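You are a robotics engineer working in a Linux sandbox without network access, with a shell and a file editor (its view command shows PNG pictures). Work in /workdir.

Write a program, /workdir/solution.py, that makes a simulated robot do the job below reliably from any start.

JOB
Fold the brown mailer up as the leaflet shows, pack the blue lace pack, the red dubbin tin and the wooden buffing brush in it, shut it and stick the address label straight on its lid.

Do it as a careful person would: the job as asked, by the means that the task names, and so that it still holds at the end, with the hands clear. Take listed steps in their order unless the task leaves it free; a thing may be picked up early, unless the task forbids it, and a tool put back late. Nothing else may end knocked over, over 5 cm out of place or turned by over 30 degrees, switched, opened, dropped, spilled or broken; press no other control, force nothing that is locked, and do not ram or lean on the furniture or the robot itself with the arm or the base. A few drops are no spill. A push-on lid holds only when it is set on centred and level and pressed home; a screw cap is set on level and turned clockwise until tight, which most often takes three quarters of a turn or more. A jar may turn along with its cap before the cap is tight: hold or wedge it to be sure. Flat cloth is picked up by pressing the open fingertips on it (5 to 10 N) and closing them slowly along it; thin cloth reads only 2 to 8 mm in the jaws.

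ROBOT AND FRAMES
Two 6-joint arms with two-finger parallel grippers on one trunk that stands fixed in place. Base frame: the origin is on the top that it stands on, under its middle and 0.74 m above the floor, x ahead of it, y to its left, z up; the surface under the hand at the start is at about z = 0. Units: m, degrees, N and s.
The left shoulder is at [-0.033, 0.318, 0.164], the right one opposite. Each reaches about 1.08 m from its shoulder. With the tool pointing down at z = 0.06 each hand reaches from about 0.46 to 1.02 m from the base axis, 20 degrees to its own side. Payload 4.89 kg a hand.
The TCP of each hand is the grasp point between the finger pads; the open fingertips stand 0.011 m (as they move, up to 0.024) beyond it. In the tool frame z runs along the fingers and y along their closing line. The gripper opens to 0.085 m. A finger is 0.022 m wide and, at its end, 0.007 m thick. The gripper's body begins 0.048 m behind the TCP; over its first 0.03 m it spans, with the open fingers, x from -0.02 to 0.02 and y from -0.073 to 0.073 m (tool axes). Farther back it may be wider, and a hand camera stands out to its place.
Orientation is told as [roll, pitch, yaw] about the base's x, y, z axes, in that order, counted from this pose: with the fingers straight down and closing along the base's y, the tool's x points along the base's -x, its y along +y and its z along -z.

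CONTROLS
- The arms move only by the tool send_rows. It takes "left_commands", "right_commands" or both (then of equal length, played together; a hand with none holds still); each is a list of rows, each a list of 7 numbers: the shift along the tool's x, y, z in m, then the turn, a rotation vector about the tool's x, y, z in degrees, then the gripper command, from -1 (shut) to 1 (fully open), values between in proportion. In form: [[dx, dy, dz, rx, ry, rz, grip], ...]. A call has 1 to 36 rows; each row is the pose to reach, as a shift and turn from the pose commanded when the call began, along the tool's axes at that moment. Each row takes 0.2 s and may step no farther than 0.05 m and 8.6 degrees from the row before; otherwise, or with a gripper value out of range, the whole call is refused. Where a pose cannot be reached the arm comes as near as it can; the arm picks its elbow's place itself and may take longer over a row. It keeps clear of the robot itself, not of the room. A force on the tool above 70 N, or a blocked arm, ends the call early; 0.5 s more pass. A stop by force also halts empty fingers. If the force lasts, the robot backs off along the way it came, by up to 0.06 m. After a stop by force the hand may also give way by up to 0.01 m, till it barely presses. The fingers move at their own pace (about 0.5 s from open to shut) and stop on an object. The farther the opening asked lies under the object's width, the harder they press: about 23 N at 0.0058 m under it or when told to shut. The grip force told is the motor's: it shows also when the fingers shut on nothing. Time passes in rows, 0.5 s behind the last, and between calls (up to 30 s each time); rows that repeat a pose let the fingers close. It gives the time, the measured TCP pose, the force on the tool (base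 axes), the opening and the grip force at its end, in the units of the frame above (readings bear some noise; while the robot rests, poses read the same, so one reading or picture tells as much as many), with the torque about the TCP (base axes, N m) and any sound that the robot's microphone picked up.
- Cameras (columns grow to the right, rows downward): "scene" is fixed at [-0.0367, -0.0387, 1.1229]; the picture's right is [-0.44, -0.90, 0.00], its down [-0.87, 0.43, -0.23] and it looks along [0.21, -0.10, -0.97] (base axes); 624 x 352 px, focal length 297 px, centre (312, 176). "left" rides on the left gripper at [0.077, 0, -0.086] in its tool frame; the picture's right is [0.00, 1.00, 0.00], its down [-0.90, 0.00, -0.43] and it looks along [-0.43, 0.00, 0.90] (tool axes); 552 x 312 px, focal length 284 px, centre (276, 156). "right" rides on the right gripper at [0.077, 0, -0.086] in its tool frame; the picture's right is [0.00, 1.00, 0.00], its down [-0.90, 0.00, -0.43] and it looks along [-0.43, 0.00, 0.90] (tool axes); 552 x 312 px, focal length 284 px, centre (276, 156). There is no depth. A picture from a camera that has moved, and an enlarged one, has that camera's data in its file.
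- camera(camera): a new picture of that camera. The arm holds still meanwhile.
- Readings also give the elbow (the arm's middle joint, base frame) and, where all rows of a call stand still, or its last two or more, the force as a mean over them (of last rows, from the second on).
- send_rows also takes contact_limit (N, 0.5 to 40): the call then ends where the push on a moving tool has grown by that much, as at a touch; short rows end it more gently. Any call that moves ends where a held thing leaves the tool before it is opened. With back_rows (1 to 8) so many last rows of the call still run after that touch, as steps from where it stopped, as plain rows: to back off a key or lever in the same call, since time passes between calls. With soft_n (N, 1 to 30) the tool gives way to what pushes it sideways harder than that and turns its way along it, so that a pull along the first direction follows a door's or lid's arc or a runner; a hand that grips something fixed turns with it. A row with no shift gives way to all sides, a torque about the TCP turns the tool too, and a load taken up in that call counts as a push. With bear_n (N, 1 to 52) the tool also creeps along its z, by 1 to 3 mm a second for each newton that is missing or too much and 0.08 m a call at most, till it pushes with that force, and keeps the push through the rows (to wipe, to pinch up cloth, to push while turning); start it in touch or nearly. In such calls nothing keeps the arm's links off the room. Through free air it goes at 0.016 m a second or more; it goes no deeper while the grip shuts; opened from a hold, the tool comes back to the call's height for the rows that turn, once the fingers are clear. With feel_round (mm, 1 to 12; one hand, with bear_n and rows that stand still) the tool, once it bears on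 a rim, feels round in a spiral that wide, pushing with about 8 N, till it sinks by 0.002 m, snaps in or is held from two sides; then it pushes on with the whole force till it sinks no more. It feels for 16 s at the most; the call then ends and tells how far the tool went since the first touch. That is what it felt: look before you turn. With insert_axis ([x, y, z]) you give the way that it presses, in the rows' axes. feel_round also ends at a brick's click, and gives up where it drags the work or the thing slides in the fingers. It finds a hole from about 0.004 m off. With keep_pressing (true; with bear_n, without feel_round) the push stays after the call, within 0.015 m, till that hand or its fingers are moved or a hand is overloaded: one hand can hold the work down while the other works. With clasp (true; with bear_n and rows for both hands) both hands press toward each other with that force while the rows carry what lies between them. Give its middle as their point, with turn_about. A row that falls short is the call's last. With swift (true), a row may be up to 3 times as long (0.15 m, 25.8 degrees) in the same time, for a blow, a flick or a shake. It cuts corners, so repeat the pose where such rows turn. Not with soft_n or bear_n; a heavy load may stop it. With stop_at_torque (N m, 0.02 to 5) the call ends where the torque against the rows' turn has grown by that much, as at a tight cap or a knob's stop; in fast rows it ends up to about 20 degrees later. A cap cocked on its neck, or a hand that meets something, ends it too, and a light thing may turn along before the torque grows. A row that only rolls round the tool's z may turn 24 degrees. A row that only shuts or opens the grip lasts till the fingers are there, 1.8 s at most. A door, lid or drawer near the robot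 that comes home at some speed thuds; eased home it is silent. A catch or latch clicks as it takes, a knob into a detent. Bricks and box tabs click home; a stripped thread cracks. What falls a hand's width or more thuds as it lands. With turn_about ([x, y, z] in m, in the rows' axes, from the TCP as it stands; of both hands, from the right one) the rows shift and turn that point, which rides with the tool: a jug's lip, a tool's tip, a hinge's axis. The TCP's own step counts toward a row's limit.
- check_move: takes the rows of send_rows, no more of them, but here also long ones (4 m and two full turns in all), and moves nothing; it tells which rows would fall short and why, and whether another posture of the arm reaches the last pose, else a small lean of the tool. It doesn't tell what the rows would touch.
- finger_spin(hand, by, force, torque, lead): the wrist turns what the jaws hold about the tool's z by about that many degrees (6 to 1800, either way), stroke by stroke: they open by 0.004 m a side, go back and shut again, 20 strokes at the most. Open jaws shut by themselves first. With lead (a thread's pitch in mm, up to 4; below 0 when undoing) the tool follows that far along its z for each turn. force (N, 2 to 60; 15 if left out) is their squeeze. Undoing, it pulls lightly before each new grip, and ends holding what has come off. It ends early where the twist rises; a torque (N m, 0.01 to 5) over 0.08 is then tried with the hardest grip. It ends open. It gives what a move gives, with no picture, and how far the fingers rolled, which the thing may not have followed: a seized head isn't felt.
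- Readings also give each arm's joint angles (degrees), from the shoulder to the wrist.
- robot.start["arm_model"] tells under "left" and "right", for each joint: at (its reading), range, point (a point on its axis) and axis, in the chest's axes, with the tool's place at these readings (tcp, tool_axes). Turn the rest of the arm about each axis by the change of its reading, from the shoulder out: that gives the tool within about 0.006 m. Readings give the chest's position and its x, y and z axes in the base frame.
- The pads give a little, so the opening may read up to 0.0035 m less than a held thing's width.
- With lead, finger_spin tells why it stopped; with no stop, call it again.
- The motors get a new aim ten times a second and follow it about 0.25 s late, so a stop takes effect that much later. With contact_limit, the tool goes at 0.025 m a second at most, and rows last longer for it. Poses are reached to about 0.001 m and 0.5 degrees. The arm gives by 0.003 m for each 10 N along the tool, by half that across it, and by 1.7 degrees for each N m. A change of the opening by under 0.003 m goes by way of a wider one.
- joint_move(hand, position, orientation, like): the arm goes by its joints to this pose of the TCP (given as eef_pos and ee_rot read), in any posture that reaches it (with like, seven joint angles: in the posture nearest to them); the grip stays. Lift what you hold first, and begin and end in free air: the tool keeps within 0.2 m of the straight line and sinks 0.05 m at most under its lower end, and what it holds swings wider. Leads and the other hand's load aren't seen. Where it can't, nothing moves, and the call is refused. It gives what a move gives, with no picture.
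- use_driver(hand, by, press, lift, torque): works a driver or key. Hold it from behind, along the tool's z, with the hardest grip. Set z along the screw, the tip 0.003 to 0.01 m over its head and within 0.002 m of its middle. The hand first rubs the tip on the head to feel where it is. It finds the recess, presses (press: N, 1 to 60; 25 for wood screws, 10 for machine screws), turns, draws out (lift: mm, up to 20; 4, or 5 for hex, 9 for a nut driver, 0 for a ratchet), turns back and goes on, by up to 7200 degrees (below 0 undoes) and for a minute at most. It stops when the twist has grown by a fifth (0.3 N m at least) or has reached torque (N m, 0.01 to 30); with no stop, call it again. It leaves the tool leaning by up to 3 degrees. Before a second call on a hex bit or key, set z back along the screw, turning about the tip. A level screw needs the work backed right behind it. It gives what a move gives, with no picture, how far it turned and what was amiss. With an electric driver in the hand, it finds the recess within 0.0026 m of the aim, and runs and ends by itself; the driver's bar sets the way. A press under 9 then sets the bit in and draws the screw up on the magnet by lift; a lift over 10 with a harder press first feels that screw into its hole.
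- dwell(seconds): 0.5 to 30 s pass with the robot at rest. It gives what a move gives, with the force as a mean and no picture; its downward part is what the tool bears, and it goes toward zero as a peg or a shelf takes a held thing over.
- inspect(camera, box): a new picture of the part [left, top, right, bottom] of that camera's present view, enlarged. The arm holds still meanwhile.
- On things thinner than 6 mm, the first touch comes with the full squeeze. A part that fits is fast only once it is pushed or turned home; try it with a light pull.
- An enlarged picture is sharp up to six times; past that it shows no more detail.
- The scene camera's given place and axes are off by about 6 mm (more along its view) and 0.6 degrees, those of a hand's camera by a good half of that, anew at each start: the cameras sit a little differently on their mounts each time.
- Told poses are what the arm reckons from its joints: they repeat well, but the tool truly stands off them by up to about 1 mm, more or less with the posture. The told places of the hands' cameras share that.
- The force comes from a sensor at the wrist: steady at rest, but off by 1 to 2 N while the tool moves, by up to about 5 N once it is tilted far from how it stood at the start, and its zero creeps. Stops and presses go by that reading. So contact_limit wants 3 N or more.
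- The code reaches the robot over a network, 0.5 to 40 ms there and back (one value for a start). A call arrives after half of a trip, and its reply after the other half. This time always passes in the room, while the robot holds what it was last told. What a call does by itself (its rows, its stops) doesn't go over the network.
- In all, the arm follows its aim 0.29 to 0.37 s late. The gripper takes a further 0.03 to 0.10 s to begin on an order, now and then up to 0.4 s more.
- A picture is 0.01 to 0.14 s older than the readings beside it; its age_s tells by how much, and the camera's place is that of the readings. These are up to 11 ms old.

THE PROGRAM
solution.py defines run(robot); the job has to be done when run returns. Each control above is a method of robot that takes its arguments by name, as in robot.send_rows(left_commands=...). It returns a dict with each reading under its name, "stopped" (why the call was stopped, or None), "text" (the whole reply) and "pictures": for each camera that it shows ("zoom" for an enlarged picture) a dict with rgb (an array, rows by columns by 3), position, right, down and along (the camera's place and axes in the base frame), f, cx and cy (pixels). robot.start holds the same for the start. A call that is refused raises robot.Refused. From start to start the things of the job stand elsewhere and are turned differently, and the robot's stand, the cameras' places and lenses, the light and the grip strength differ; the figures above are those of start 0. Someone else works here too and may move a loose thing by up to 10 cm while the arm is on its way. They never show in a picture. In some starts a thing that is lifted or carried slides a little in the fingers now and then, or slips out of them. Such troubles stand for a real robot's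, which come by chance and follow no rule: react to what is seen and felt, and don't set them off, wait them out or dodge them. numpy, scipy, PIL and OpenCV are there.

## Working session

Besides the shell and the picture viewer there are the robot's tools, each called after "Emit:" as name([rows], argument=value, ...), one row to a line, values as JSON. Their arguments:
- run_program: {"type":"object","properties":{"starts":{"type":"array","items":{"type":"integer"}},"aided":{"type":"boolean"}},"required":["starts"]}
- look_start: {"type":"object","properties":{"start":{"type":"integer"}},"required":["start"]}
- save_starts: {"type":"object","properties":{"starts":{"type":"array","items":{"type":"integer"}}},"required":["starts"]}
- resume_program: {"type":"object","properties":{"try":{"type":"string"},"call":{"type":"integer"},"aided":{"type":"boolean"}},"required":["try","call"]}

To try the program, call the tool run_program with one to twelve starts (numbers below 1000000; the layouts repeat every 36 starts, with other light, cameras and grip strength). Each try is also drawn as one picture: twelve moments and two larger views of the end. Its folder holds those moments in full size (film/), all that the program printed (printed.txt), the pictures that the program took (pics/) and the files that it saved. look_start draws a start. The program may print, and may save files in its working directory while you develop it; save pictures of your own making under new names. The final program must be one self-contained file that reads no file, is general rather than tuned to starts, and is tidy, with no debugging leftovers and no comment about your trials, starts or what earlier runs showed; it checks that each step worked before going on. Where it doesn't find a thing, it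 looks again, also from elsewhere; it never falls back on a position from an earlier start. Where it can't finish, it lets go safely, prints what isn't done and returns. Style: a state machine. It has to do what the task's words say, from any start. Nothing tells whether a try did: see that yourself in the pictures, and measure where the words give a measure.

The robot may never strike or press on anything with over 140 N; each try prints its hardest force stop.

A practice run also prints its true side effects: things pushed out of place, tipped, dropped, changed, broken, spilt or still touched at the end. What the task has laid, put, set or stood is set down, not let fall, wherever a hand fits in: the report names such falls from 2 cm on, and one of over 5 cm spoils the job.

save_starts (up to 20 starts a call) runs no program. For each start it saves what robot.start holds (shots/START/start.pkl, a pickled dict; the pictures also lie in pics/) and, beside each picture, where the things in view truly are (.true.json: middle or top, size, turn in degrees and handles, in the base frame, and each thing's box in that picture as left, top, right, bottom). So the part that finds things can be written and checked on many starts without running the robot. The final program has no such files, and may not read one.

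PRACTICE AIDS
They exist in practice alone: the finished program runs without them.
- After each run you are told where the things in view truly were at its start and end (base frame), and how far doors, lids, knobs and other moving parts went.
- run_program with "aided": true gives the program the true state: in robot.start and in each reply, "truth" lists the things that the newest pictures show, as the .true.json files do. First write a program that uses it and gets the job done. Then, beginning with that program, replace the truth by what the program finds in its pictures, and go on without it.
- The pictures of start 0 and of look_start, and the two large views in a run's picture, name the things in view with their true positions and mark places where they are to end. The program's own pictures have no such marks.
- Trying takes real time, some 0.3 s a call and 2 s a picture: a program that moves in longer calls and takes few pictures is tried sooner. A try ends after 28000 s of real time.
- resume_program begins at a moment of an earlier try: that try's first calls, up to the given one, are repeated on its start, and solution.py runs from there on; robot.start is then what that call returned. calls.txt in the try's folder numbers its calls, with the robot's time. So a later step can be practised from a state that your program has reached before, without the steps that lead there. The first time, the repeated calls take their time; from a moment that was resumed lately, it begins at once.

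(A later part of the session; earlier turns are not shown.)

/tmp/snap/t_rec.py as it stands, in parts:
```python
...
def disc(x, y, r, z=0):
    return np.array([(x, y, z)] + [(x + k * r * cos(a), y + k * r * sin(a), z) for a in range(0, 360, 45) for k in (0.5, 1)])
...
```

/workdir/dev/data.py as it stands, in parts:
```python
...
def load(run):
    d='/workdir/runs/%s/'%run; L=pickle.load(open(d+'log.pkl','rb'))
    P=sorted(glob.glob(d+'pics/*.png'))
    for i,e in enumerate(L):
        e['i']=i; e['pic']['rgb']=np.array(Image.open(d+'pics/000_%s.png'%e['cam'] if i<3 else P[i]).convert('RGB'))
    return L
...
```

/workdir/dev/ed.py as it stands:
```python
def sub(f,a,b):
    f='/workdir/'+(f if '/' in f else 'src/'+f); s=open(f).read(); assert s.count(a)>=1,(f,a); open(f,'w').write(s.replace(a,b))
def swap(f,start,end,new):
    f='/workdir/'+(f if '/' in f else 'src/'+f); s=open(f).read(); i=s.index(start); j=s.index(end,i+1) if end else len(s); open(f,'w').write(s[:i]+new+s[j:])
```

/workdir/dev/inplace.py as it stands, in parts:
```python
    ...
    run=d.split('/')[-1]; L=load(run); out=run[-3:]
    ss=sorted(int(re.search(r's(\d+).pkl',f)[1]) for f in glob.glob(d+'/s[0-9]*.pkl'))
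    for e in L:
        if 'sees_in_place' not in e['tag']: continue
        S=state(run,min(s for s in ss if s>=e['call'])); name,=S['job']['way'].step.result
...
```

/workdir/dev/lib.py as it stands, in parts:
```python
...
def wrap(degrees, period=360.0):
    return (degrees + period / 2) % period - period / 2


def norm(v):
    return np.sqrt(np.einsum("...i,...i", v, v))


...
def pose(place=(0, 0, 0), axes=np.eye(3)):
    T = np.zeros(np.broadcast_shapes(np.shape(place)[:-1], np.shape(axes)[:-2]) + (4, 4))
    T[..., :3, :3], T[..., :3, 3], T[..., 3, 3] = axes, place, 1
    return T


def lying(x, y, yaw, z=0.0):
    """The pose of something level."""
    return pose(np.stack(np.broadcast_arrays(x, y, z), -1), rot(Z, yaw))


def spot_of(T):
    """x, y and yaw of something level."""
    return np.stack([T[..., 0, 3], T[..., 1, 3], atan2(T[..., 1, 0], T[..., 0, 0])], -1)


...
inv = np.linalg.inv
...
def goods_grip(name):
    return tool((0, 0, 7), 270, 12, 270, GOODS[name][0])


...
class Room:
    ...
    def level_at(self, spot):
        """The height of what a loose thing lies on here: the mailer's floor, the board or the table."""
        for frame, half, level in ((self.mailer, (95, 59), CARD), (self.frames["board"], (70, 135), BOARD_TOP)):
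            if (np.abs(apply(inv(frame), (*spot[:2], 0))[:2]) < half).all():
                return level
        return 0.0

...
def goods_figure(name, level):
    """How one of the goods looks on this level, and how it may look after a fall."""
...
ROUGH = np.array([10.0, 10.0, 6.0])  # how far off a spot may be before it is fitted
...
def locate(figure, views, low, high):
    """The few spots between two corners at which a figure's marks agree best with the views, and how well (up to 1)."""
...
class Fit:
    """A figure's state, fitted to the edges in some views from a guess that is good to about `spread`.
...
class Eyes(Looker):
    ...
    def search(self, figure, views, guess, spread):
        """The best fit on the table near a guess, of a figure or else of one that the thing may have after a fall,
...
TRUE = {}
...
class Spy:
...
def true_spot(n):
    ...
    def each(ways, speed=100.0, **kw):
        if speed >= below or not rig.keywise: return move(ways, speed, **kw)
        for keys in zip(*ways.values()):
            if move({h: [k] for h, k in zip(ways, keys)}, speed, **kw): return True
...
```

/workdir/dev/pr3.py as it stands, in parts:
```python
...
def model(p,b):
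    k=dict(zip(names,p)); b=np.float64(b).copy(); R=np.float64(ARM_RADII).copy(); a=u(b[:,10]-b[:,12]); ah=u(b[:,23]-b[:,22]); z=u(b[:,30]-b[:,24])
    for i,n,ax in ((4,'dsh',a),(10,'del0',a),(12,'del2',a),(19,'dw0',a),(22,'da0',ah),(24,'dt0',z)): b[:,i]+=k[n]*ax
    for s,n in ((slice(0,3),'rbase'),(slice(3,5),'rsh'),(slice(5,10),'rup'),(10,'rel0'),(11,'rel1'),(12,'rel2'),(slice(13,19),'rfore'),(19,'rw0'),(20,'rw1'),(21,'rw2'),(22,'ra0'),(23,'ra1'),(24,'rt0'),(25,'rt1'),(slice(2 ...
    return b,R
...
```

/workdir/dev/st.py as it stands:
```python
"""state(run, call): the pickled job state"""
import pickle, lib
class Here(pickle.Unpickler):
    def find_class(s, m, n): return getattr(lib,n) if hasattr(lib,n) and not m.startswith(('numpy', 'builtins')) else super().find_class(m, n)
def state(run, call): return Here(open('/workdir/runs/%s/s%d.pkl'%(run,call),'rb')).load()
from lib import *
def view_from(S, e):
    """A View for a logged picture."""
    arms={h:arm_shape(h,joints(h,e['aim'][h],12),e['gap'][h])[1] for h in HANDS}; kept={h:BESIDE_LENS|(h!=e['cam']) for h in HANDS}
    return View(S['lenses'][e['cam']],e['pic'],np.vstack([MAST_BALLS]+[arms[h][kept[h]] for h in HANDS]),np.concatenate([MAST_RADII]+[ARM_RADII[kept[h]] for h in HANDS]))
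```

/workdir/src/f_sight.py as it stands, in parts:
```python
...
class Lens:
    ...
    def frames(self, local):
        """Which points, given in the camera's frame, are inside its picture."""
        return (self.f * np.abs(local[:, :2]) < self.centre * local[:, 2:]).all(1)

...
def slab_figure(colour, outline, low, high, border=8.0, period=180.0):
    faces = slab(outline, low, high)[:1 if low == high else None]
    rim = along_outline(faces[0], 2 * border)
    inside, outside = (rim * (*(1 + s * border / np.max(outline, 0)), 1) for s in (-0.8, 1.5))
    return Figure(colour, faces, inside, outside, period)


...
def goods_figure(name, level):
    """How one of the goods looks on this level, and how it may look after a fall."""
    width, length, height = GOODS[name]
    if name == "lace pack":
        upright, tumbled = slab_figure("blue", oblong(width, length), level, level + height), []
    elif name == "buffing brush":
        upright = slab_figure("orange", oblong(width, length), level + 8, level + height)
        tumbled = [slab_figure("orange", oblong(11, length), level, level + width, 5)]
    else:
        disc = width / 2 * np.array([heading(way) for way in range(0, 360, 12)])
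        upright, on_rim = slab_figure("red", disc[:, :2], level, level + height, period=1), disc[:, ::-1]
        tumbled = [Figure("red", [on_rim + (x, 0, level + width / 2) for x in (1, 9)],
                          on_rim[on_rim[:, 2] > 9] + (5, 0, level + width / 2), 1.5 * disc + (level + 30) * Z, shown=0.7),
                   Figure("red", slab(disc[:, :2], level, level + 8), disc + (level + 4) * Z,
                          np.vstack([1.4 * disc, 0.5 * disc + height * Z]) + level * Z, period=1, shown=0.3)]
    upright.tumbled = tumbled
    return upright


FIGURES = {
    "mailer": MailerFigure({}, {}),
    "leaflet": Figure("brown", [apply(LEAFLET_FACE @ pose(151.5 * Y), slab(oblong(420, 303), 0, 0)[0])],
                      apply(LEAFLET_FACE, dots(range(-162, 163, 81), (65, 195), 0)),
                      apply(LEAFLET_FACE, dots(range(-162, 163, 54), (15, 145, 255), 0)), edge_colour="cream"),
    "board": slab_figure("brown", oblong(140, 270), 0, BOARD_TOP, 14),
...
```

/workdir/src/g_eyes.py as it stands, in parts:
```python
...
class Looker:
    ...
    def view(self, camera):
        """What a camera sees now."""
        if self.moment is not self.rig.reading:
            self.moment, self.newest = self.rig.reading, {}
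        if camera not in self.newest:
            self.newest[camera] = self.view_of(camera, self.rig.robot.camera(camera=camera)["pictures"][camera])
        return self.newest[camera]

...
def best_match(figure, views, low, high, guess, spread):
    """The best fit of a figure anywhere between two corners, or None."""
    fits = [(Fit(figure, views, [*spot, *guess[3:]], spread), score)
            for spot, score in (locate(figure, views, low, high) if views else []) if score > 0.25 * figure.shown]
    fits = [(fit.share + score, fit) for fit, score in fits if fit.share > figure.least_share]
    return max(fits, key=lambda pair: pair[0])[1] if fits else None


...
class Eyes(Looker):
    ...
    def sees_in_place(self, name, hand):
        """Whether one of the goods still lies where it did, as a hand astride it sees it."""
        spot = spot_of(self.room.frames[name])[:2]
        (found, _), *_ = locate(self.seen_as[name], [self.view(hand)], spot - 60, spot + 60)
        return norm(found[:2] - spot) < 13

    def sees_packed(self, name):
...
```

View /workdir/pics/m.png

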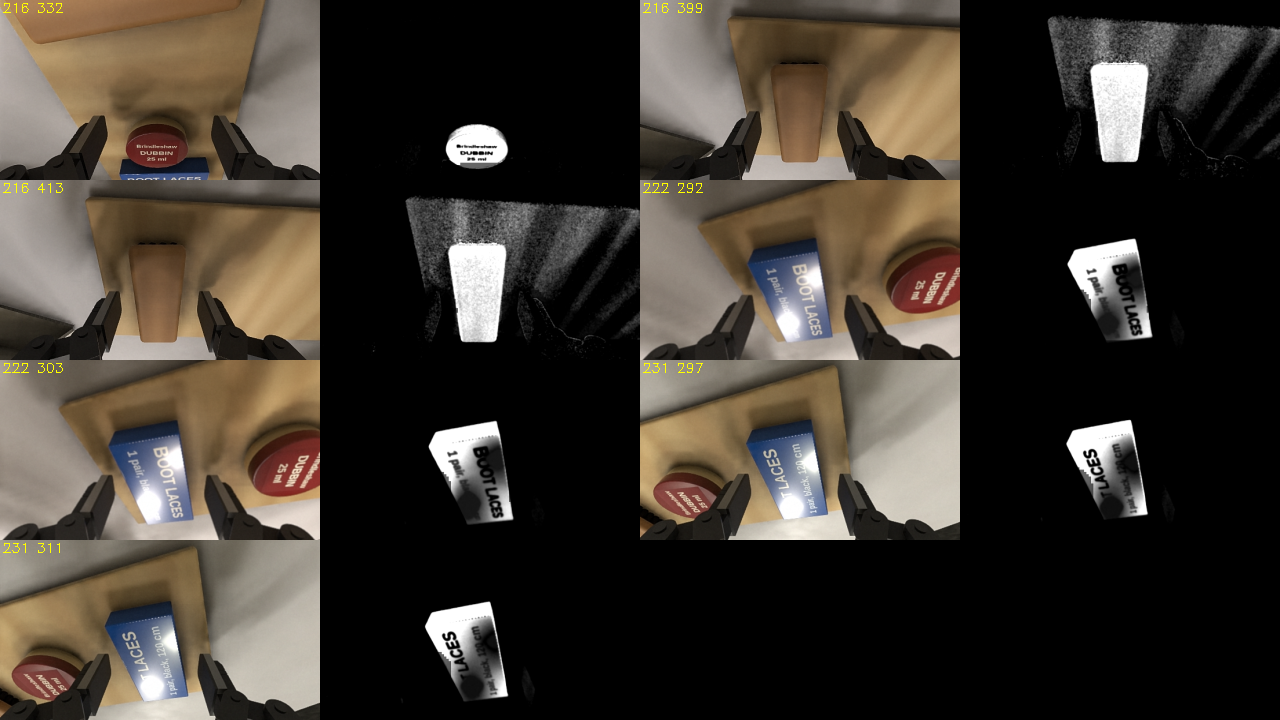

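```bash
cd /workdir/dev; cat > /tmp/a.py <<'EOF'
from st import *
from data import *
import glob,re,sys
N={};bad=[]
for d in sorted(glob.glob('../runs/089*')+glob.glob('../runs/088*')):
    run=d.split('/')[-1]; L=load(run)
    ss=sorted(int(re.search(r's(\d+).pkl',f)[1]) for f in glob.glob(d+'/s[0-9]*.pkl'))
    for e in L:
        if 'sees_in_place' not in e['tag']: continue
        S=state(run,min(s for s in ss if s>=e['call'])); name,=S['job']['way'].step.result
        v=view_from(S,e); TRUE.clear(); TRUE.update(e['true']); t=true_spot(name)
        spot=spot_of(e['aim'][e['cam']]@inv(goods_grip(name))); fig=goods_figure(name,S['room'].level_at(spot))
        spot=np.array([*t[:2],spot[2]+wrap(t[2]-spot[2],90)])
        for dx,dy in ((0,0),(0,16),(0,-16),(0,30),(0,-30),(0,60),(0,-60),(16,0),(70,0)):
            s=spot_of(lying(*spot)@pose((dx,dy,0)))
            fits=[Fit(fig,[v],g,ROUGH) for g in [s]+[g for g,_ in locate(fig,[v],s[:2]-60,s[:2]+60)]]
            f=max(fits,key=lambda f:f.share); ok=f.share>fig.least_share*0.7 and norm(f.state[:2]-s[:2])<10
            N.setdefault((dx,dy),[]).append(ok)
            if ok!=((dx,dy)==(0,0)): bad.append((run[-3:],name[0],dx,dy,round(f.share,2),round(fits[0].share,2),round(norm(f.state[:2]-s[:2]))))
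            if (dx,dy)==(0,0): N.setdefault(name,[]).append(fits[0].share)
print({k:(round(np.mean(v),2),round(float(np.min(v)),2),len(v)) for k,v in N.items()}); print(str(bad).replace('np.float64','')[:1500])
EOF
python - < /tmp/a.py | sed 's/np.float64//g'
```

```text
{(0, 0): ((1.0), 1.0, 69), 'lace pack': ((0.93), 0.67, 24), (0, 16): ((0.17), 0.0, 69), (0, -16): ((0.0), 0.0, 69), (0, 30): ((0.01), 0.0, 69), (0, -30): ((0.0), 0.0, 69), (0, 60): ((0.01), 0.0, 69), (0, -60): ((0.0), 0.0, 69), (16, 0): ((0.0), 0.0, 69), (70, 0): ((0.0), 0.0, 69), 'dubbin tin': ((0.68), 0.52, 23), 'buffing brush': ((0.89), 0.7, 22)}
[('195', 'l', 0, 30, (0.39), (0.39), 4), ('195', 'd', 0, 16, (0.62), (0.62), 9), ('197', 'd', 0, 16, (0.69), (0.66), 10), ('204', 'd', 0, 16, (0.73), (0.73), 10), ('208', 'd', 0, 16, (0.64), (0.58), 9), ('216', 'd', 0, 16, (0.85), (0.74), 6), ('218', 'd', 0, 16, (0.64), (0.59), 9), ('226', 'd', 0, 16, (0.65), (0.59), 8), ('231', 'l', 0, 60, (0.43), (0.43), 4), ('231', 'd', 0, 16, (0.71), (0.67), 10), ('243', 'd', 0, 16, (0.6), (0.59), 9), ('246', 'd', 0, 16, (0.54), (0.53), 9), ('247', 'd', 0, 16, (0.72), (0.72), 9), ('250', 'd', 0, 16, (0.51), (0.48), 10)]
```

```bash
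cd /workdir/dev; python - <<'EOF'
from ed import *
sub('g_eyes.py','''        spot = spot_of(self.room.frames[name])[:2]
        (found, _), *_ = locate(self.seen_as[name], [self.view(hand)], spot - 60, spot + 60)
        return norm(found[:2] - spot) < 13
''','''        figure, spot, views = self.seen_as[name], spot_of(self.room.frames[name]), [self.view(hand)]
        guesses = [spot] + [found for found, _ in locate(figure, views, spot[:2] - 60, spot[:2] + 60)]
        fit = max((Fit(figure, views, guess, ROUGH) for guess in guesses), key=lambda each: each.share)
        return fit.share > 0.83 * figure.least_share and norm(fit.state[:2] - spot[:2]) < 10
''')
sub('f_sight.py','slab_figure("red", disc[:, :2], level, level + height, period=1)','slab_figure("red", disc[:, :2], level + 9, level + height, period=1)')
EOF
(cd ..; dev/build.sh dev/t_rec.py); sed -i 's/least_share\*0.7/least_share*0.83/' /tmp/a.py; python - < /tmp/a.py | sed 's/np.float64//g'; cat > /tmp/b.py <<'EOF'
from st import *
from data import *
import glob,re
for d in sorted(glob.glob('../runs/089*')):
    run=d.split('/')[-1]; L=load(run); c=min(int(re.search(r's(\d+).pkl',f)[1]) for f in glob.glob(d+'/s[0-9]*.pkl')); S=state(run,c)
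    es=[e for e in L if 3<=e['i'] and e['call']<=c and 'calibrate' not in e['tag']]; views=[view_from(S,e) for e in es]; TRUE.clear(); TRUE.update(es[-1]['true'])
    f=best_match(FIGURES['dubbin tin'],views,*S['room'].table,np.zeros(3),ROUGH)
    print(run[-3:],(f.state-true_spot('dubbin tin'))[:2].round(),'%.2f'%f.share,end=' | ')
EOF
python - < /tmp/b.py
```

```text
{(0, 0): ((1.0), 1.0, 69), 'lace pack': ((0.93), 0.67, 24), (0, 16): ((0.0), 0.0, 69), (0, -16): ((0.0), 0.0, 69), (0, 30): ((0.0), 0.0, 69), (0, -30): ((0.0), 0.0, 69), (0, 60): ((0.0), 0.0, 69), (0, -60): ((0.0), 0.0, 69), (16, 0): ((0.0), 0.0, 69), (70, 0): ((0.0), 0.0, 69), 'dubbin tin': ((0.89), 0.78, 23), 'buffing brush': ((0.89), 0.7, 22)}
[]
216 [1. 0.] 0.91 | 218 [-1. -3.] 0.84 | 222 [0. 2.] 0.98 | 226 [-2. -0.] 0.92 | 227 [0. 4.] 0.92 | 231 [-2. -2.] 0.81 | 243 [2. 1.] 0.94 | 245 [-1. -2.] 0.77 | 246 [-0. -1.] 1.00 | 247 [-0. -2.] 0.83 | 249 [ 1. -1.] 0.73 | 250 [1. 0.] 1.00 | 
```

Emit:
run_program(starts=[220,229,234,235,237,238,239,240,241,244,219,223], aided=true)

```text
start 220: the program ran to its end; ended at 1013 s after 533 calls; force stops 0; side effects: none; picture: runs/092_start220/film.png
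truly, at the start (base frame, m): brown mailer middle [0.084, -0.196, 0.002], turned -66.0 degrees; blue lace pack middle [0.255, -0.765, 0.018], turned -12.0 degrees; brown mailer inside top [0.087, -0.194, 0.003], turned -66.0 degrees; red dubbin tin middle [0.272, -0.677, 0.018], turned -16.0 degrees; wooden buffing brush middle [0.28, -0.587, 0.019], turned -5.0 degrees; address label middle [0.053, 0.153, 0.075], turned -108.0 degrees; mailer leaflet middle [0.516, -0.223, 0.133], turned -83.0 degrees; goods board middle [0.267, -0.676, 0.005], turned -8.0 degrees; brown mailer tuck flap middle [0.344, -0.078, 0.002], turned to -0.0 degrees (shut 90.0, open 0.0); brown mailer right lid wing middle [0.309, -0.227, 0.002], turned to 0.0 degrees (shut 90.0, open 0.0); brown mailer lid middle [0.26, -0.116, 0.002], turned to -0.0 degrees (shut 90.0, open 0.0)
truly, at the end (base frame, m): address label middle [0.337, 0.193, 0.078], turned 39.0 degrees; brown mailer right wall top middle [0.404, 0.245, 0.079], turned to 86.1 degrees (shut 90.0, open 0.0); brown mailer lid middle [0.327, 0.181, 0.076], turned to 91.3 degrees (shut 90.0, open 0.0); brown mailer right lid wing middle [0.396, 0.241, 0.047], turned to 89.9 degrees (shut 90.0, open 0.0); brown mailer front wall middle [0.365, 0.135, 0.04], turned to 89.3 degrees (shut 90.0, open 0.0); brown mailer tuck flap middle [0.363, 0.138, 0.039], turned to 88.3 degrees (shut 90.0, open 0.0); brown mailer right inner wall middle [0.401, 0.243, 0.041], turned to 93.3 degrees (shut 90.0, open 0.0); brown mailer right outer wall middle [0.406, 0.247, 0.04], turned to 89.7 degrees (shut 90.0, open 0.0); brown mailer back wall middle [0.289, 0.226, 0.04], turned to 91.0 degrees (shut 90.0, open 0.0); brown mailer left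 wall top middle [0.25, 0.116, 0.079], turned to 84.3 degrees (shut 90.0, open 0.0); brown mailer left lid wing middle [0.255, 0.123, 0.047], turned to 89.7 degrees (shut 90.0, open 0.0); brown mailer left inner wall middle [0.253, 0.119, 0.041], turned to 95.2 degrees (shut 90.0, open 0.0); brown mailer left outer wall middle [0.248, 0.114, 0.04], turned to 89.7 degrees (shut 90.0, open 0.0); label feeder middle [0.088, 0.143, 0.038], turned -109.0 degrees; mailer leaflet middle [0.516, -0.223, 0.133], turned -83.0 degrees
truly, parts that move: brown mailer tuck flap turns from 90 (shut) to 0 (open) degrees: -0 at the start, -0 to 113.6 on the way, 88.3 at the end; brown mailer right lid wing turns from 90 (shut) to 0 (open) degrees: 0 at the start, 0 to 155.9 on the way, 89.9 at the end; brown mailer lid turns from 90 (shut) to 0 (open) degrees: -0 at the start, -4.6 to 91.3 on the way, 91.3 at the end; brown mailer left back ear turns from 90 (shut) to 0 (open) degrees: 0 at the start, -28.9 to 90 on the way, 89.5 at the end; brown mailer left outer wall turns from 90 (shut) to 0 (open) degrees: -0 at the start, -0 to 90.3 on the way, 89.7 at the end; brown mailer left inner wall turns from 90 (shut) to 0 (open) degrees: 0 at the start, 0 to 110 on the way, 95.2 at the end; brown mailer left lid wing turns from 90 (shut) to 0 (open) degrees: 0 at the start, 0 to 155.8 on the way, 89.7 at the end; brown mailer back wall turns from 90 (shut) to 0 (open) degrees: -0 at the start, -0 to 148.4 on the way, 91 at the end
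smooth: the arm stopped: row 1 (row 1: the arm would meet the other arm; short by 0.016 m and 1.0 degrees)
drag: the arm stopped: row 1 (row 1: the arm would meet the other arm; short by 0.047 m and 3.0 degrees)
drag: the arm stopped: row 1 (row 1: the arm would meet the other arm; short by 0.047 m and 3.0 degrees)
drag: the arm stopped: row 1 (row 1: the arm would meet the other arm; short by 0.047 m and 3.0 degrees)
drag: the arm stopped: row 1 (row 1: the arm would meet the other arm; short by 0.047 m and 3.0 degrees)
drag: the arm stopped: row 1 (row 1: the arm would meet the other arm; short by 0.047 m and 3.0 degrees)
drag: the arm stopped: row 1 (row 1: the arm would meet the other arm; short by 0.047 m and 3.0 degrees)
drag: the arm stopped: row 1 (row 1: the arm would meet the other arm; short by 0.047 m and 3.0 degrees)
Not done: press the label down
t1013 calls 533 pics 207 cpu 201

start 229: the program ran to its end; ended at 935 s after 506 calls; force stops 0; side effects: none; picture: runs/092_start229/film.png
truly, at the start (base frame, m): brown mailer middle [0.199, -0.214, 0.002], turned -157.0 degrees; blue lace pack middle [0.19, -0.811, 0.018], turned 37.0 degrees; red dubbin tin middle [0.135, -0.74, 0.018], turned 33.0 degrees; wooden buffing brush middle [0.072, -0.675, 0.019], turned 44.0 degrees; address label middle [0.114, 0.091, 0.075], turned -83.0 degrees; goods board middle [0.131, -0.743, 0.005], turned 41.0 degrees; mailer leaflet middle [0.584, -0.293, 0.133], turned -88.0 degrees; brown mailer left inner wall middle [0.406, -0.126, 0.002], turned to 0.0 degrees (shut 90.0, open 0.0); brown mailer left wall top middle [0.368, -0.142, 0.002], turned to 0.0 degrees (shut 90.0, open 0.0); brown mailer left outer wall middle [0.329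, -0.159, 0.002], turned to -0.0 degrees (shut 90.0, open 0.0); brown mailer left front ear middle [0.278, -0.076, 0.002], turned to -0.0 degrees (shut 90.0, open 0.0)
truly, at the end (base frame, m): address label middle [0.411, 0.211, 0.078], turned 59.0 degrees; brown mailer lid middle [0.405, 0.199, 0.076], turned to 91.3 degrees (shut 90.0, open 0.0); brown mailer right wall top middle [0.459, 0.284, 0.079], turned to 86.8 degrees (shut 90.0, open 0.0); brown mailer left wall top middle [0.352, 0.114, 0.079], turned to 85.4 degrees (shut 90.0, open 0.0); brown mailer right lid wing middle [0.453, 0.278, 0.047], turned to 89.7 degrees (shut 90.0, open 0.0); brown mailer back wall middle [0.356, 0.23, 0.04], turned to 91.0 degrees (shut 90.0, open 0.0); brown mailer tuck flap middle [0.453, 0.169, 0.039], turned to 88.3 degrees (shut 90.0, open 0.0); brown mailer front wall middle [0.456, 0.167, 0.04], turned to 88.9 degrees (shut 90.0, open 0.0); brown mailer right inner wall middle [0.457, 0.28, 0.041], turned to 92.7 degrees (shut 90.0, open 0.0); brown mailer right outer wall middle [0.46, 0.286, 0.04], turned to 89.7 degrees (shut 90.0, open 0.0); brown mailer left lid wing middle [0.355, 0.122, 0.047], turned to 89.6 degrees (shut 90.0, open 0.0); brown mailer left inner wall middle [0.354, 0.117, 0.041], turned to 94.1 degrees (shut 90.0, open 0.0); brown mailer left outer wall middle [0.35, 0.111, 0.04], turned to 89.7 degrees (shut 90.0, open 0.0); label feeder middle [0.15, 0.095, 0.038], turned -83.0 degrees; mailer leaflet middle [0.584, -0.293, 0.133], turned -88.0 degrees
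truly, parts that move: brown mailer left inner wall turns from 90 (shut) to 0 (open) degrees: 0 at the start, 0 to 110.2 on the way, 94.1 at the end; brown mailer left wall top turns from 90 (shut) to 0 (open) degrees: 0 at the start, -0.9 to 87 on the way, 85.4 at the end; brown mailer left outer wall turns from 90 (shut) to 0 (open) degrees: -0 at the start, -0 to 90.3 on the way, 89.7 at the end; brown mailer left front ear turns from 90 (shut) to 0 (open) degrees: -0 at the start, -31.4 to 90 on the way, 89.5 at the end; brown mailer front wall turns from 90 (shut) to 0 (open) degrees: 0 at the start, 0 to 148.1 on the way, 88.9 at the end; brown mailer left back ear turns from 90 (shut) to 0 (open) degrees: 0 at the start, -27.8 to 90 on the way, 89.5 at the end; brown mailer left lid wing turns from 90 (shut) to 0 (open) degrees: 0 at the start, 0 to 155.6 on the way, 89.6 at the end; brown mailer back wall turns from 90 (shut) to 0 (open) degrees: -0 at the start, -0 to 148.1 on the way, 91 at the end
The parcel is packed, shut and labelled.
t935 calls 506 pics 179 cpu 177

start 234: the program ran to its end; ended at 1028 s after 560 calls; force stops 0; side effects: none; picture: runs/092_start234/film.png
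truly, at the start (base frame, m): brown mailer middle [0.11, -0.203, 0.002], turned -119.0 degrees; blue lace pack middle [0.047, -0.714, 0.018], turned -58.0 degrees; brown mailer inside top [0.114, -0.205, 0.003], turned -119.0 degrees; red dubbin tin middle [0.123, -0.666, 0.018], turned -62.0 degrees; wooden buffing brush middle [0.193, -0.609, 0.019], turned -51.0 degrees; mailer leaflet middle [0.532, -0.223, 0.133], turned -91.0 degrees; brown mailer left lid wing middle [0.338, -0.19, 0.002], turned to 0.0 degrees (shut 90.0, open 0.0); brown mailer left back ear middle [0.256, -0.138, 0.002], turned to 0.0 degrees (shut 90.0, open 0.0); brown mailer left inner wall middle [0.219, -0.005, 0.002], turned to 0.0 degrees (shut 90.0, open 0.0); brown mailer left wall top middle [0.199, -0.042, 0.002], turned to 0.0 degrees (shut 90.0, open 0.0); brown mailer left outer wall middle [0.179, -0.078, 0.002], turned to -0.0 degrees (shut 90.0, open 0.0); brown mailer tuck flap middle [0.361, -0.34, 0.002], turned to -0.0 degrees (shut 90.0, open 0.0); brown mailer lid middle [0.28, -0.296, 0.002], turned to -0.0 degrees (shut 90.0, open 0.0); brown mailer back wall middle [0.196, -0.25, 0.002], turned to -0.0 degrees (shut 90.0, open 0.0)
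truly, at the end (base frame, m): address label middle [0.39, 0.131, 0.078], turned -150.0 degrees; brown mailer lid middle [0.402, 0.138, 0.076], turned to 93.1 degrees (shut 90.0, open 0.0); brown mailer right wall top middle [0.314, 0.09, 0.079], turned to 88.2 degrees (shut 90.0, open 0.0); brown mailer left wall top middle [0.487, 0.192, 0.079], turned to 86.8 degrees (shut 90.0, open 0.0); brown mailer right lid wing middle [0.325, 0.091, 0.047], turned to 93.2 degrees (shut 90.0, open 0.0); brown mailer back wall middle [0.431, 0.089, 0.04], turned to 89.2 degrees (shut 90.0, open 0.0); brown mailer tuck flap middle [0.372, 0.188, 0.039], turned to 86.4 degrees (shut 90.0, open 0.0); brown mailer front wall middle [0.37, 0.192, 0.04], turned to 89.7 degrees (shut 90.0, open 0.0); brown mailer right inner wall middle [0.317, 0.092, 0.041], turned to 91.2 degrees (shut 90.0, open 0.0); brown mailer right outer wall middle [0.311, 0.088, 0.04], turned to 89.6 degrees (shut 90.0, open 0.0); brown mailer left lid wing middle [0.482, 0.184, 0.047], turned to 90.8 degrees (shut 90.0, open 0.0); brown mailer left inner wall middle [0.484, 0.19, 0.041], turned to 92.7 degrees (shut 90.0, open 0.0); brown mailer left outer wall middle [0.49, 0.193, 0.04], turned to 89.7 degrees (shut 90.0, open 0.0); label feeder middle [0.07, 0.151, 0.038], turned -74.0 degrees; mailer leaflet middle [0.532, -0.223, 0.133], turned -91.0 degrees
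truly, parts that move: brown mailer left lid wing turns from 90 (shut) to 0 (open) degrees: 0 at the start, -4.2 to 157.5 on the way, 90.8 at the end; brown mailer left back ear turns from 90 (shut) to 0 (open) degrees: 0 at the start, -27.3 to 90 on the way, 89.5 at the end; brown mailer left inner wall turns from 90 (shut) to 0 (open) degrees: 0 at the start, 0 to 110 on the way, 92.7 at the end; brown mailer left wall top turns from 90 (shut) to 0 (open) degrees: 0 at the start, 0 to 89.4 on the way, 86.8 at the end; brown mailer left outer wall turns from 90 (shut) to 0 (open) degrees: -0 at the start, -0 to 90.3 on the way, 89.7 at the end; brown mailer tuck flap turns from 90 (shut) to 0 (open) degrees: -0 at the start, -1 to 106.4 on the way, 86.4 at the end; brown mailer lid turns from 90 (shut) to 0 (open) degrees: -0 at the start, -1 to 93.2 on the way, 93.1 at the end; brown mailer back wall turns from 90 (shut) to 0 (open) degrees: -0 at the start, -0.1 to 147.5 on the way, 89.2 at the end
survey: the arm stopped: row 11 (row 11: the arm would meet the robot's body; short by 0.024 m and 1.0 degrees)
The parcel is packed, shut and labelled.
t1028 calls 560 pics 194 cpu 246

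start 235: the program ran to its end; ended at 1051 s after 564 calls; force stops 0; side effects: none; picture: runs/092_start235/film.png
truly, at the start (base frame, m): brown mailer middle [-0.002, -0.199, 0.002], turned -108.0 degrees; blue lace pack middle [0.161, -0.599, 0.018], turned -95.0 degrees; brown mailer inside top [0.002, -0.2, 0.003], turned -108.0 degrees; red dubbin tin middle [0.251, -0.606, 0.018], turned -99.0 degrees; wooden buffing brush middle [0.341, -0.603, 0.019], turned -88.0 degrees; address label middle [0.065, 0.129, 0.075], turned -69.0 degrees; goods board middle [0.251, -0.601, 0.005], turned -91.0 degrees; mailer leaflet middle [0.505, -0.258, 0.133], turned -86.0 degrees; brown mailer tuck flap middle [0.27, -0.288, 0.002], turned to -0.0 degrees (shut 90.0, open 0.0); brown mailer lid middle [0.182, -0.259, 0.002], turned to -0.0 degrees (shut 90.0, open 0.0); brown mailer left lid wing middle [0.219, -0.144, 0.002], turned to 0.0 degrees (shut 90.0, open 0.0); brown mailer left back ear middle [0.129, -0.108, 0.002], turned to 0.0 degrees (shut 90.0, open 0.0); label feeder middle [0.1, 0.142, 0.038], turned -69.0 degrees
truly, at the end (base frame, m): address label middle [0.37, 0.063, 0.078], turned -146.0 degrees; brown mailer lid middle [0.382, 0.072, 0.076], turned to 94.6 degrees (shut 90.0, open 0.0); brown mailer right wall top middle [0.296, 0.02, 0.079], turned to 88.1 degrees (shut 90.0, open 0.0); brown mailer left wall top middle [0.462, 0.132, 0.079], turned to 88.3 degrees (shut 90.0, open 0.0); brown mailer right lid wing middle [0.308, 0.02, 0.047], turned to 93.2 degrees (shut 90.0, open 0.0); brown mailer back wall middle [0.413, 0.026, 0.04], turned to 87.6 degrees (shut 90.0, open 0.0); brown mailer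 tuck flap middle [0.349, 0.121, 0.039], turned to 84.7 degrees (shut 90.0, open 0.0); brown mailer front wall middle [0.346, 0.125, 0.04], turned to 89.9 degrees (shut 90.0, open 0.0); brown mailer right inner wall middle [0.299, 0.022, 0.041], turned to 91.3 degrees (shut 90.0, open 0.0); brown mailer right outer wall middle [0.293, 0.018, 0.04], turned to 89.6 degrees (shut 90.0, open 0.0); brown mailer right back ear middle [0.315, -0.008, 0.04], turned to 89.5 degrees (shut 90.0, open 0.0); brown mailer left lid wing middle [0.458, 0.122, 0.047], turned to 92.2 degrees (shut 90.0, open 0.0); brown mailer left inner wall middle [0.459, 0.13, 0.041], turned to 91.2 degrees (shut 90.0, open 0.0); brown mailer left outer wall middle [0.465, 0.134, 0.04], turned to 89.6 degrees (shut 90.0, open 0.0); brown mailer left back ear middle [0.481, 0.104, 0.04], turned to 89.5 degrees (shut 90.0, open 0.0); label feeder middle [0.1, 0.142, 0.038], turned -69.0 degrees
truly, parts that move: brown mailer tuck flap turns from 90 (shut) to 0 (open) degrees: -0 at the start, -0 to 108.4 on the way, 84.7 at the end; brown mailer lid turns from 90 (shut) to 0 (open) degrees: -0 at the start, -3.8 to 94.7 on the way, 94.6 at the end; brown mailer left lid wing turns from 90 (shut) to 0 (open) degrees: 0 at the start, -3.9 to 161.1 on the way, 92.2 at the end; brown mailer left back ear turns from 90 (shut) to 0 (open) degrees: 0 at the start, -31.4 to 90 on the way, 89.5 at the end; brown mailer left inner wall turns from 90 (shut) to 0 (open) degrees: 0 at the start, 0 to 109.6 on the way, 91.2 at the end; brown mailer left outer wall turns from 90 (shut) to 0 (open) degrees: -0 at the start, -0 to 90.3 on the way, 89.6 at the end; brown mailer back wall turns from 90 (shut) to 0 (open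) degrees: -0 at the start, -0 to 149 on the way, 87.6 at the end; brown mailer left wall top turns from 90 (shut) to 0 (open) degrees: 0 at the start, 0 to 98.8 on the way, 88.3 at the end
stow: what the hand held has slipped out
verify: the step 'pack' did not work
The parcel is packed, shut and labelled.
t1051 calls 564 pics 203 cpu 192

start 237: the program ran to its end; ended at 1035 s after 535 calls; force stops 0; side effects: none; picture: runs/092_start237/film.png
truly, at the start (base frame, m): brown mailer middle [0.076, -0.171, 0.002], turned -90.0 degrees; blue lace pack middle [0.335, -0.612, 0.018], turned 10.0 degrees; brown mailer inside top [0.08, -0.171, 0.003], turned -90.0 degrees; red dubbin tin middle [0.318, -0.524, 0.018], turned 6.0 degrees; wooden buffing brush middle [0.29, -0.438, 0.019], turned 17.0 degrees; address label middle [0.102, 0.181, 0.075], turned -90.0 degrees; mailer leaflet middle [0.585, -0.158, 0.133], turned -93.0 degrees; brown mailer tuck flap middle [0.362, -0.17, 0.002], turned to -0.0 degrees (shut 90.0, open 0.0); brown mailer left lid wing middle [0.269, -0.05, 0.002], turned to 0.0 degrees (shut 90.0, open 0.0); brown mailer lid middle [0.269, -0.17, 0.002], turned to -0.0 degrees (shut 90.0, open 0.0); brown mailer left back ear middle [0.172, -0.044, 0.002], turned to 0.0 degrees (shut 90.0, open 0.0); goods board middle [0.313, -0.525, 0.005], turned 14.0 degrees; brown mailer back wall middle [0.174, -0.171, 0.002], turned to -0.0 degrees (shut 90.0, open 0.0)
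truly, at the end (base frame, m): address label middle [0.376, 0.226, 0.078], turned 36.0 degrees; brown mailer lid middle [0.364, 0.215, 0.076], turned to 91.3 degrees (shut 90.0, open 0.0); brown mailer right wall top middle [0.446, 0.273, 0.079], turned to 87.6 degrees (shut 90.0, open 0.0); brown mailer left wall top middle [0.283, 0.156, 0.079], turned to 87.5 degrees (shut 90.0, open 0.0); brown mailer right lid wing middle [0.438, 0.27, 0.047], turned to 90.4 degrees (shut 90.0, open 0.0); brown mailer back wall middle [0.331, 0.262, 0.04], turned to 91.0 degrees (shut 90.0, open 0.0); brown mailer tuck flap middle [0.398, 0.169, 0.039], turned to 88.4 degrees (shut 90.0, open 0.0); brown mailer front wall middle [0.399, 0.166, 0.04], turned to 89.3 degrees (shut 90.0, open 0.0); brown mailer right inner wall middle [0.443, 0.271, 0.041], turned to 91.8 degrees (shut 90.0, open 0.0); brown mailer right outer wall middle [0.449, 0.275, 0.04], turned to 89.7 degrees (shut 90.0, open 0.0); brown mailer left lid wing middle [0.289, 0.162, 0.047], turned to 89.6 degrees (shut 90.0, open 0.0); brown mailer left inner wall middle [0.286, 0.158, 0.041], turned to 92.0 degrees (shut 90.0, open 0.0); brown mailer left outer wall middle [0.281, 0.154, 0.04], turned to 89.7 degrees (shut 90.0, open 0.0); label feeder middle [0.138, 0.182, 0.038], turned -91.0 degrees; mailer leaflet middle [0.585, -0.158, 0.133], turned -93.0 degrees
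truly, parts that move: brown mailer tuck flap turns from 90 (shut) to 0 (open) degrees: -0 at the start, -0 to 111.3 on the way, 88.4 at the end; brown mailer left lid wing turns from 90 (shut) to 0 (open) degrees: 0 at the start, 0 to 155.2 on the way, 89.6 at the end; brown mailer lid turns from 90 (shut) to 0 (open) degrees: -0 at the start, -4.3 to 91.4 on the way, 91.3 at the end; brown mailer left back ear turns from 90 (shut) to 0 (open) degrees: 0 at the start, -31.7 to 90 on the way, 89.5 at the end; brown mailer back wall turns from 90 (shut) to 0 (open) degrees: -0 at the start, -0 to 149.1 on the way, 91 at the end; brown mailer left inner wall turns from 90 (shut) to 0 (open) degrees: 0 at the start, 0 to 102.7 on the way, 92 at the end; brown mailer left outer wall turns from 90 (shut) to 0 (open) degrees: -0 at the start, -0 to 90.3 on the way, 89.7 at the end; brown mailer left front ear turns from 90 (shut) to 0 (open) degrees: -0 at the start, -32.5 to 90 on the way, 89.5 at the end
pick: the lace pack is not between the fingers
verify: the step 'pack' did not work
The parcel is packed, shut and labelled.
t1034 calls 535 pics 190 cpu 202

start 238: the program ran to its end; ended at 1307 s after 744 calls; force stops 0; side effects: none; picture: runs/092_start238/film.png
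truly, at the start (base frame, m): brown mailer middle [0.102, -0.204, 0.002], turned -113.0 degrees; blue lace pack middle [0.255, -0.612, 0.018], turned 91.0 degrees; brown mailer inside top [0.106, -0.205, 0.003], turned -113.0 degrees; wooden buffing brush middle [0.076, -0.627, 0.019], turned 98.0 degrees; address label middle [0.066, 0.147, 0.075], turned -89.0 degrees; mailer leaflet middle [0.545, -0.202, 0.133], turned -92.0 degrees; brown mailer left lid wing middle [0.327, -0.168, 0.002], turned to 0.0 degrees (shut 90.0, open 0.0); goods board middle [0.165, -0.619, 0.005], turned 95.0 degrees; brown mailer left back ear middle [0.24, -0.125, 0.002], turned to 0.0 degrees (shut 90.0, open 0.0); brown mailer left inner wall middle [0.19, 0.004, 0.002], turned to 0.0 degrees (shut 90.0, open 0.0); brown mailer left wall top middle [0.174, -0.034, 0.002], turned to 0.0 degrees (shut 90.0, open 0.0); brown mailer tuck flap middle [0.365, -0.315, 0.002], turned to -0.0 degrees (shut 90.0, open 0.0); brown mailer lid middle [0.28, -0.279, 0.002], turned to -0.0 degrees (shut 90.0, open 0.0); brown mailer left outer wall middle [0.158, -0.073, 0.002], turned to -0.0 degrees (shut 90.0, open 0.0)
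truly, at the end (base frame, m): address label middle [0.383, 0.251, 0.078], turned 49.0 degrees; brown mailer lid middle [0.374, 0.239, 0.076], turned to 91.3 degrees (shut 90.0, open 0.0); brown mailer right wall top middle [0.44, 0.314, 0.079], turned to 85.7 degrees (shut 90.0, open 0.0); brown mailer left wall top middle [0.309, 0.163, 0.078], turned to 91.5 degrees (shut 90.0, open 0.0); brown mailer right lid wing middle [0.434, 0.31, 0.047], turned to 89.3 degrees (shut 90.0, open 0.0); brown mailer back wall middle [0.33, 0.277, 0.04], turned to 91.0 degrees (shut 90.0, open 0.0); brown mailer tuck flap middle [0.417, 0.202, 0.039], turned to 88.4 degrees (shut 90.0, open 0.0); brown mailer front wall middle [0.419, 0.2, 0.04], turned to 89.3 degrees (shut 90.0, open 0.0); brown mailer right inner wall middle [0.438, 0.312, 0.041], turned to 93.8 degrees (shut 90.0, open 0.0); brown mailer right outer wall middle [0.442, 0.317, 0.04], turned to 89.7 degrees (shut 90.0, open 0.0); brown mailer left lid wing middle [0.313, 0.171, 0.047], turned to 90.9 degrees (shut 90.0, open 0.0); brown mailer left inner wall middle [0.311, 0.166, 0.04], turned to 88.0 degrees (shut 90.0, open 0.0); brown mailer left outer wall middle [0.306, 0.161, 0.04], turned to 89.7 degrees (shut 90.0, open 0.0); label feeder middle [0.103, 0.148, 0.038], turned -89.0 degrees; mailer leaflet middle [0.545, -0.202, 0.133], turned -92.0 degrees
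truly, parts that move: brown mailer left lid wing turns from 90 (shut) to 0 (open) degrees: 0 at the start, 0 to 157.8 on the way, 90.9 at the end; brown mailer left back ear turns from 90 (shut) to 0 (open) degrees: 0 at the start, -41.6 to 90 on the way, 89.5 at the end; brown mailer left inner wall turns from 90 (shut) to 0 (open) degrees: 0 at the start, 0 to 109 on the way, 88 at the end; brown mailer left wall top turns from 90 (shut) to 0 (open) degrees: 0 at the start, 0 to 97.9 on the way, 91.5 at the end; brown mailer tuck flap turns from 90 (shut) to 0 (open) degrees: -0 at the start, -0 to 114 on the way, 88.4 at the end; brown mailer lid turns from 90 (shut) to 0 (open) degrees: -0 at the start, -4.6 to 91.3 on the way, 91.3 at the end; brown mailer left outer wall turns from 90 (shut) to 0 (open) degrees: -0 at the start, -0 to 90.3 on the way, 89.7 at the end; brown mailer left front ear turns from 90 (shut) to 0 (open) degrees: -0 at the start, -27.9 to 90 on the way, 89.5 at the end
survey: the arm stopped: row 1 (row 1: the arm would meet the other arm; short by 0.003 m and 6.0 degrees)
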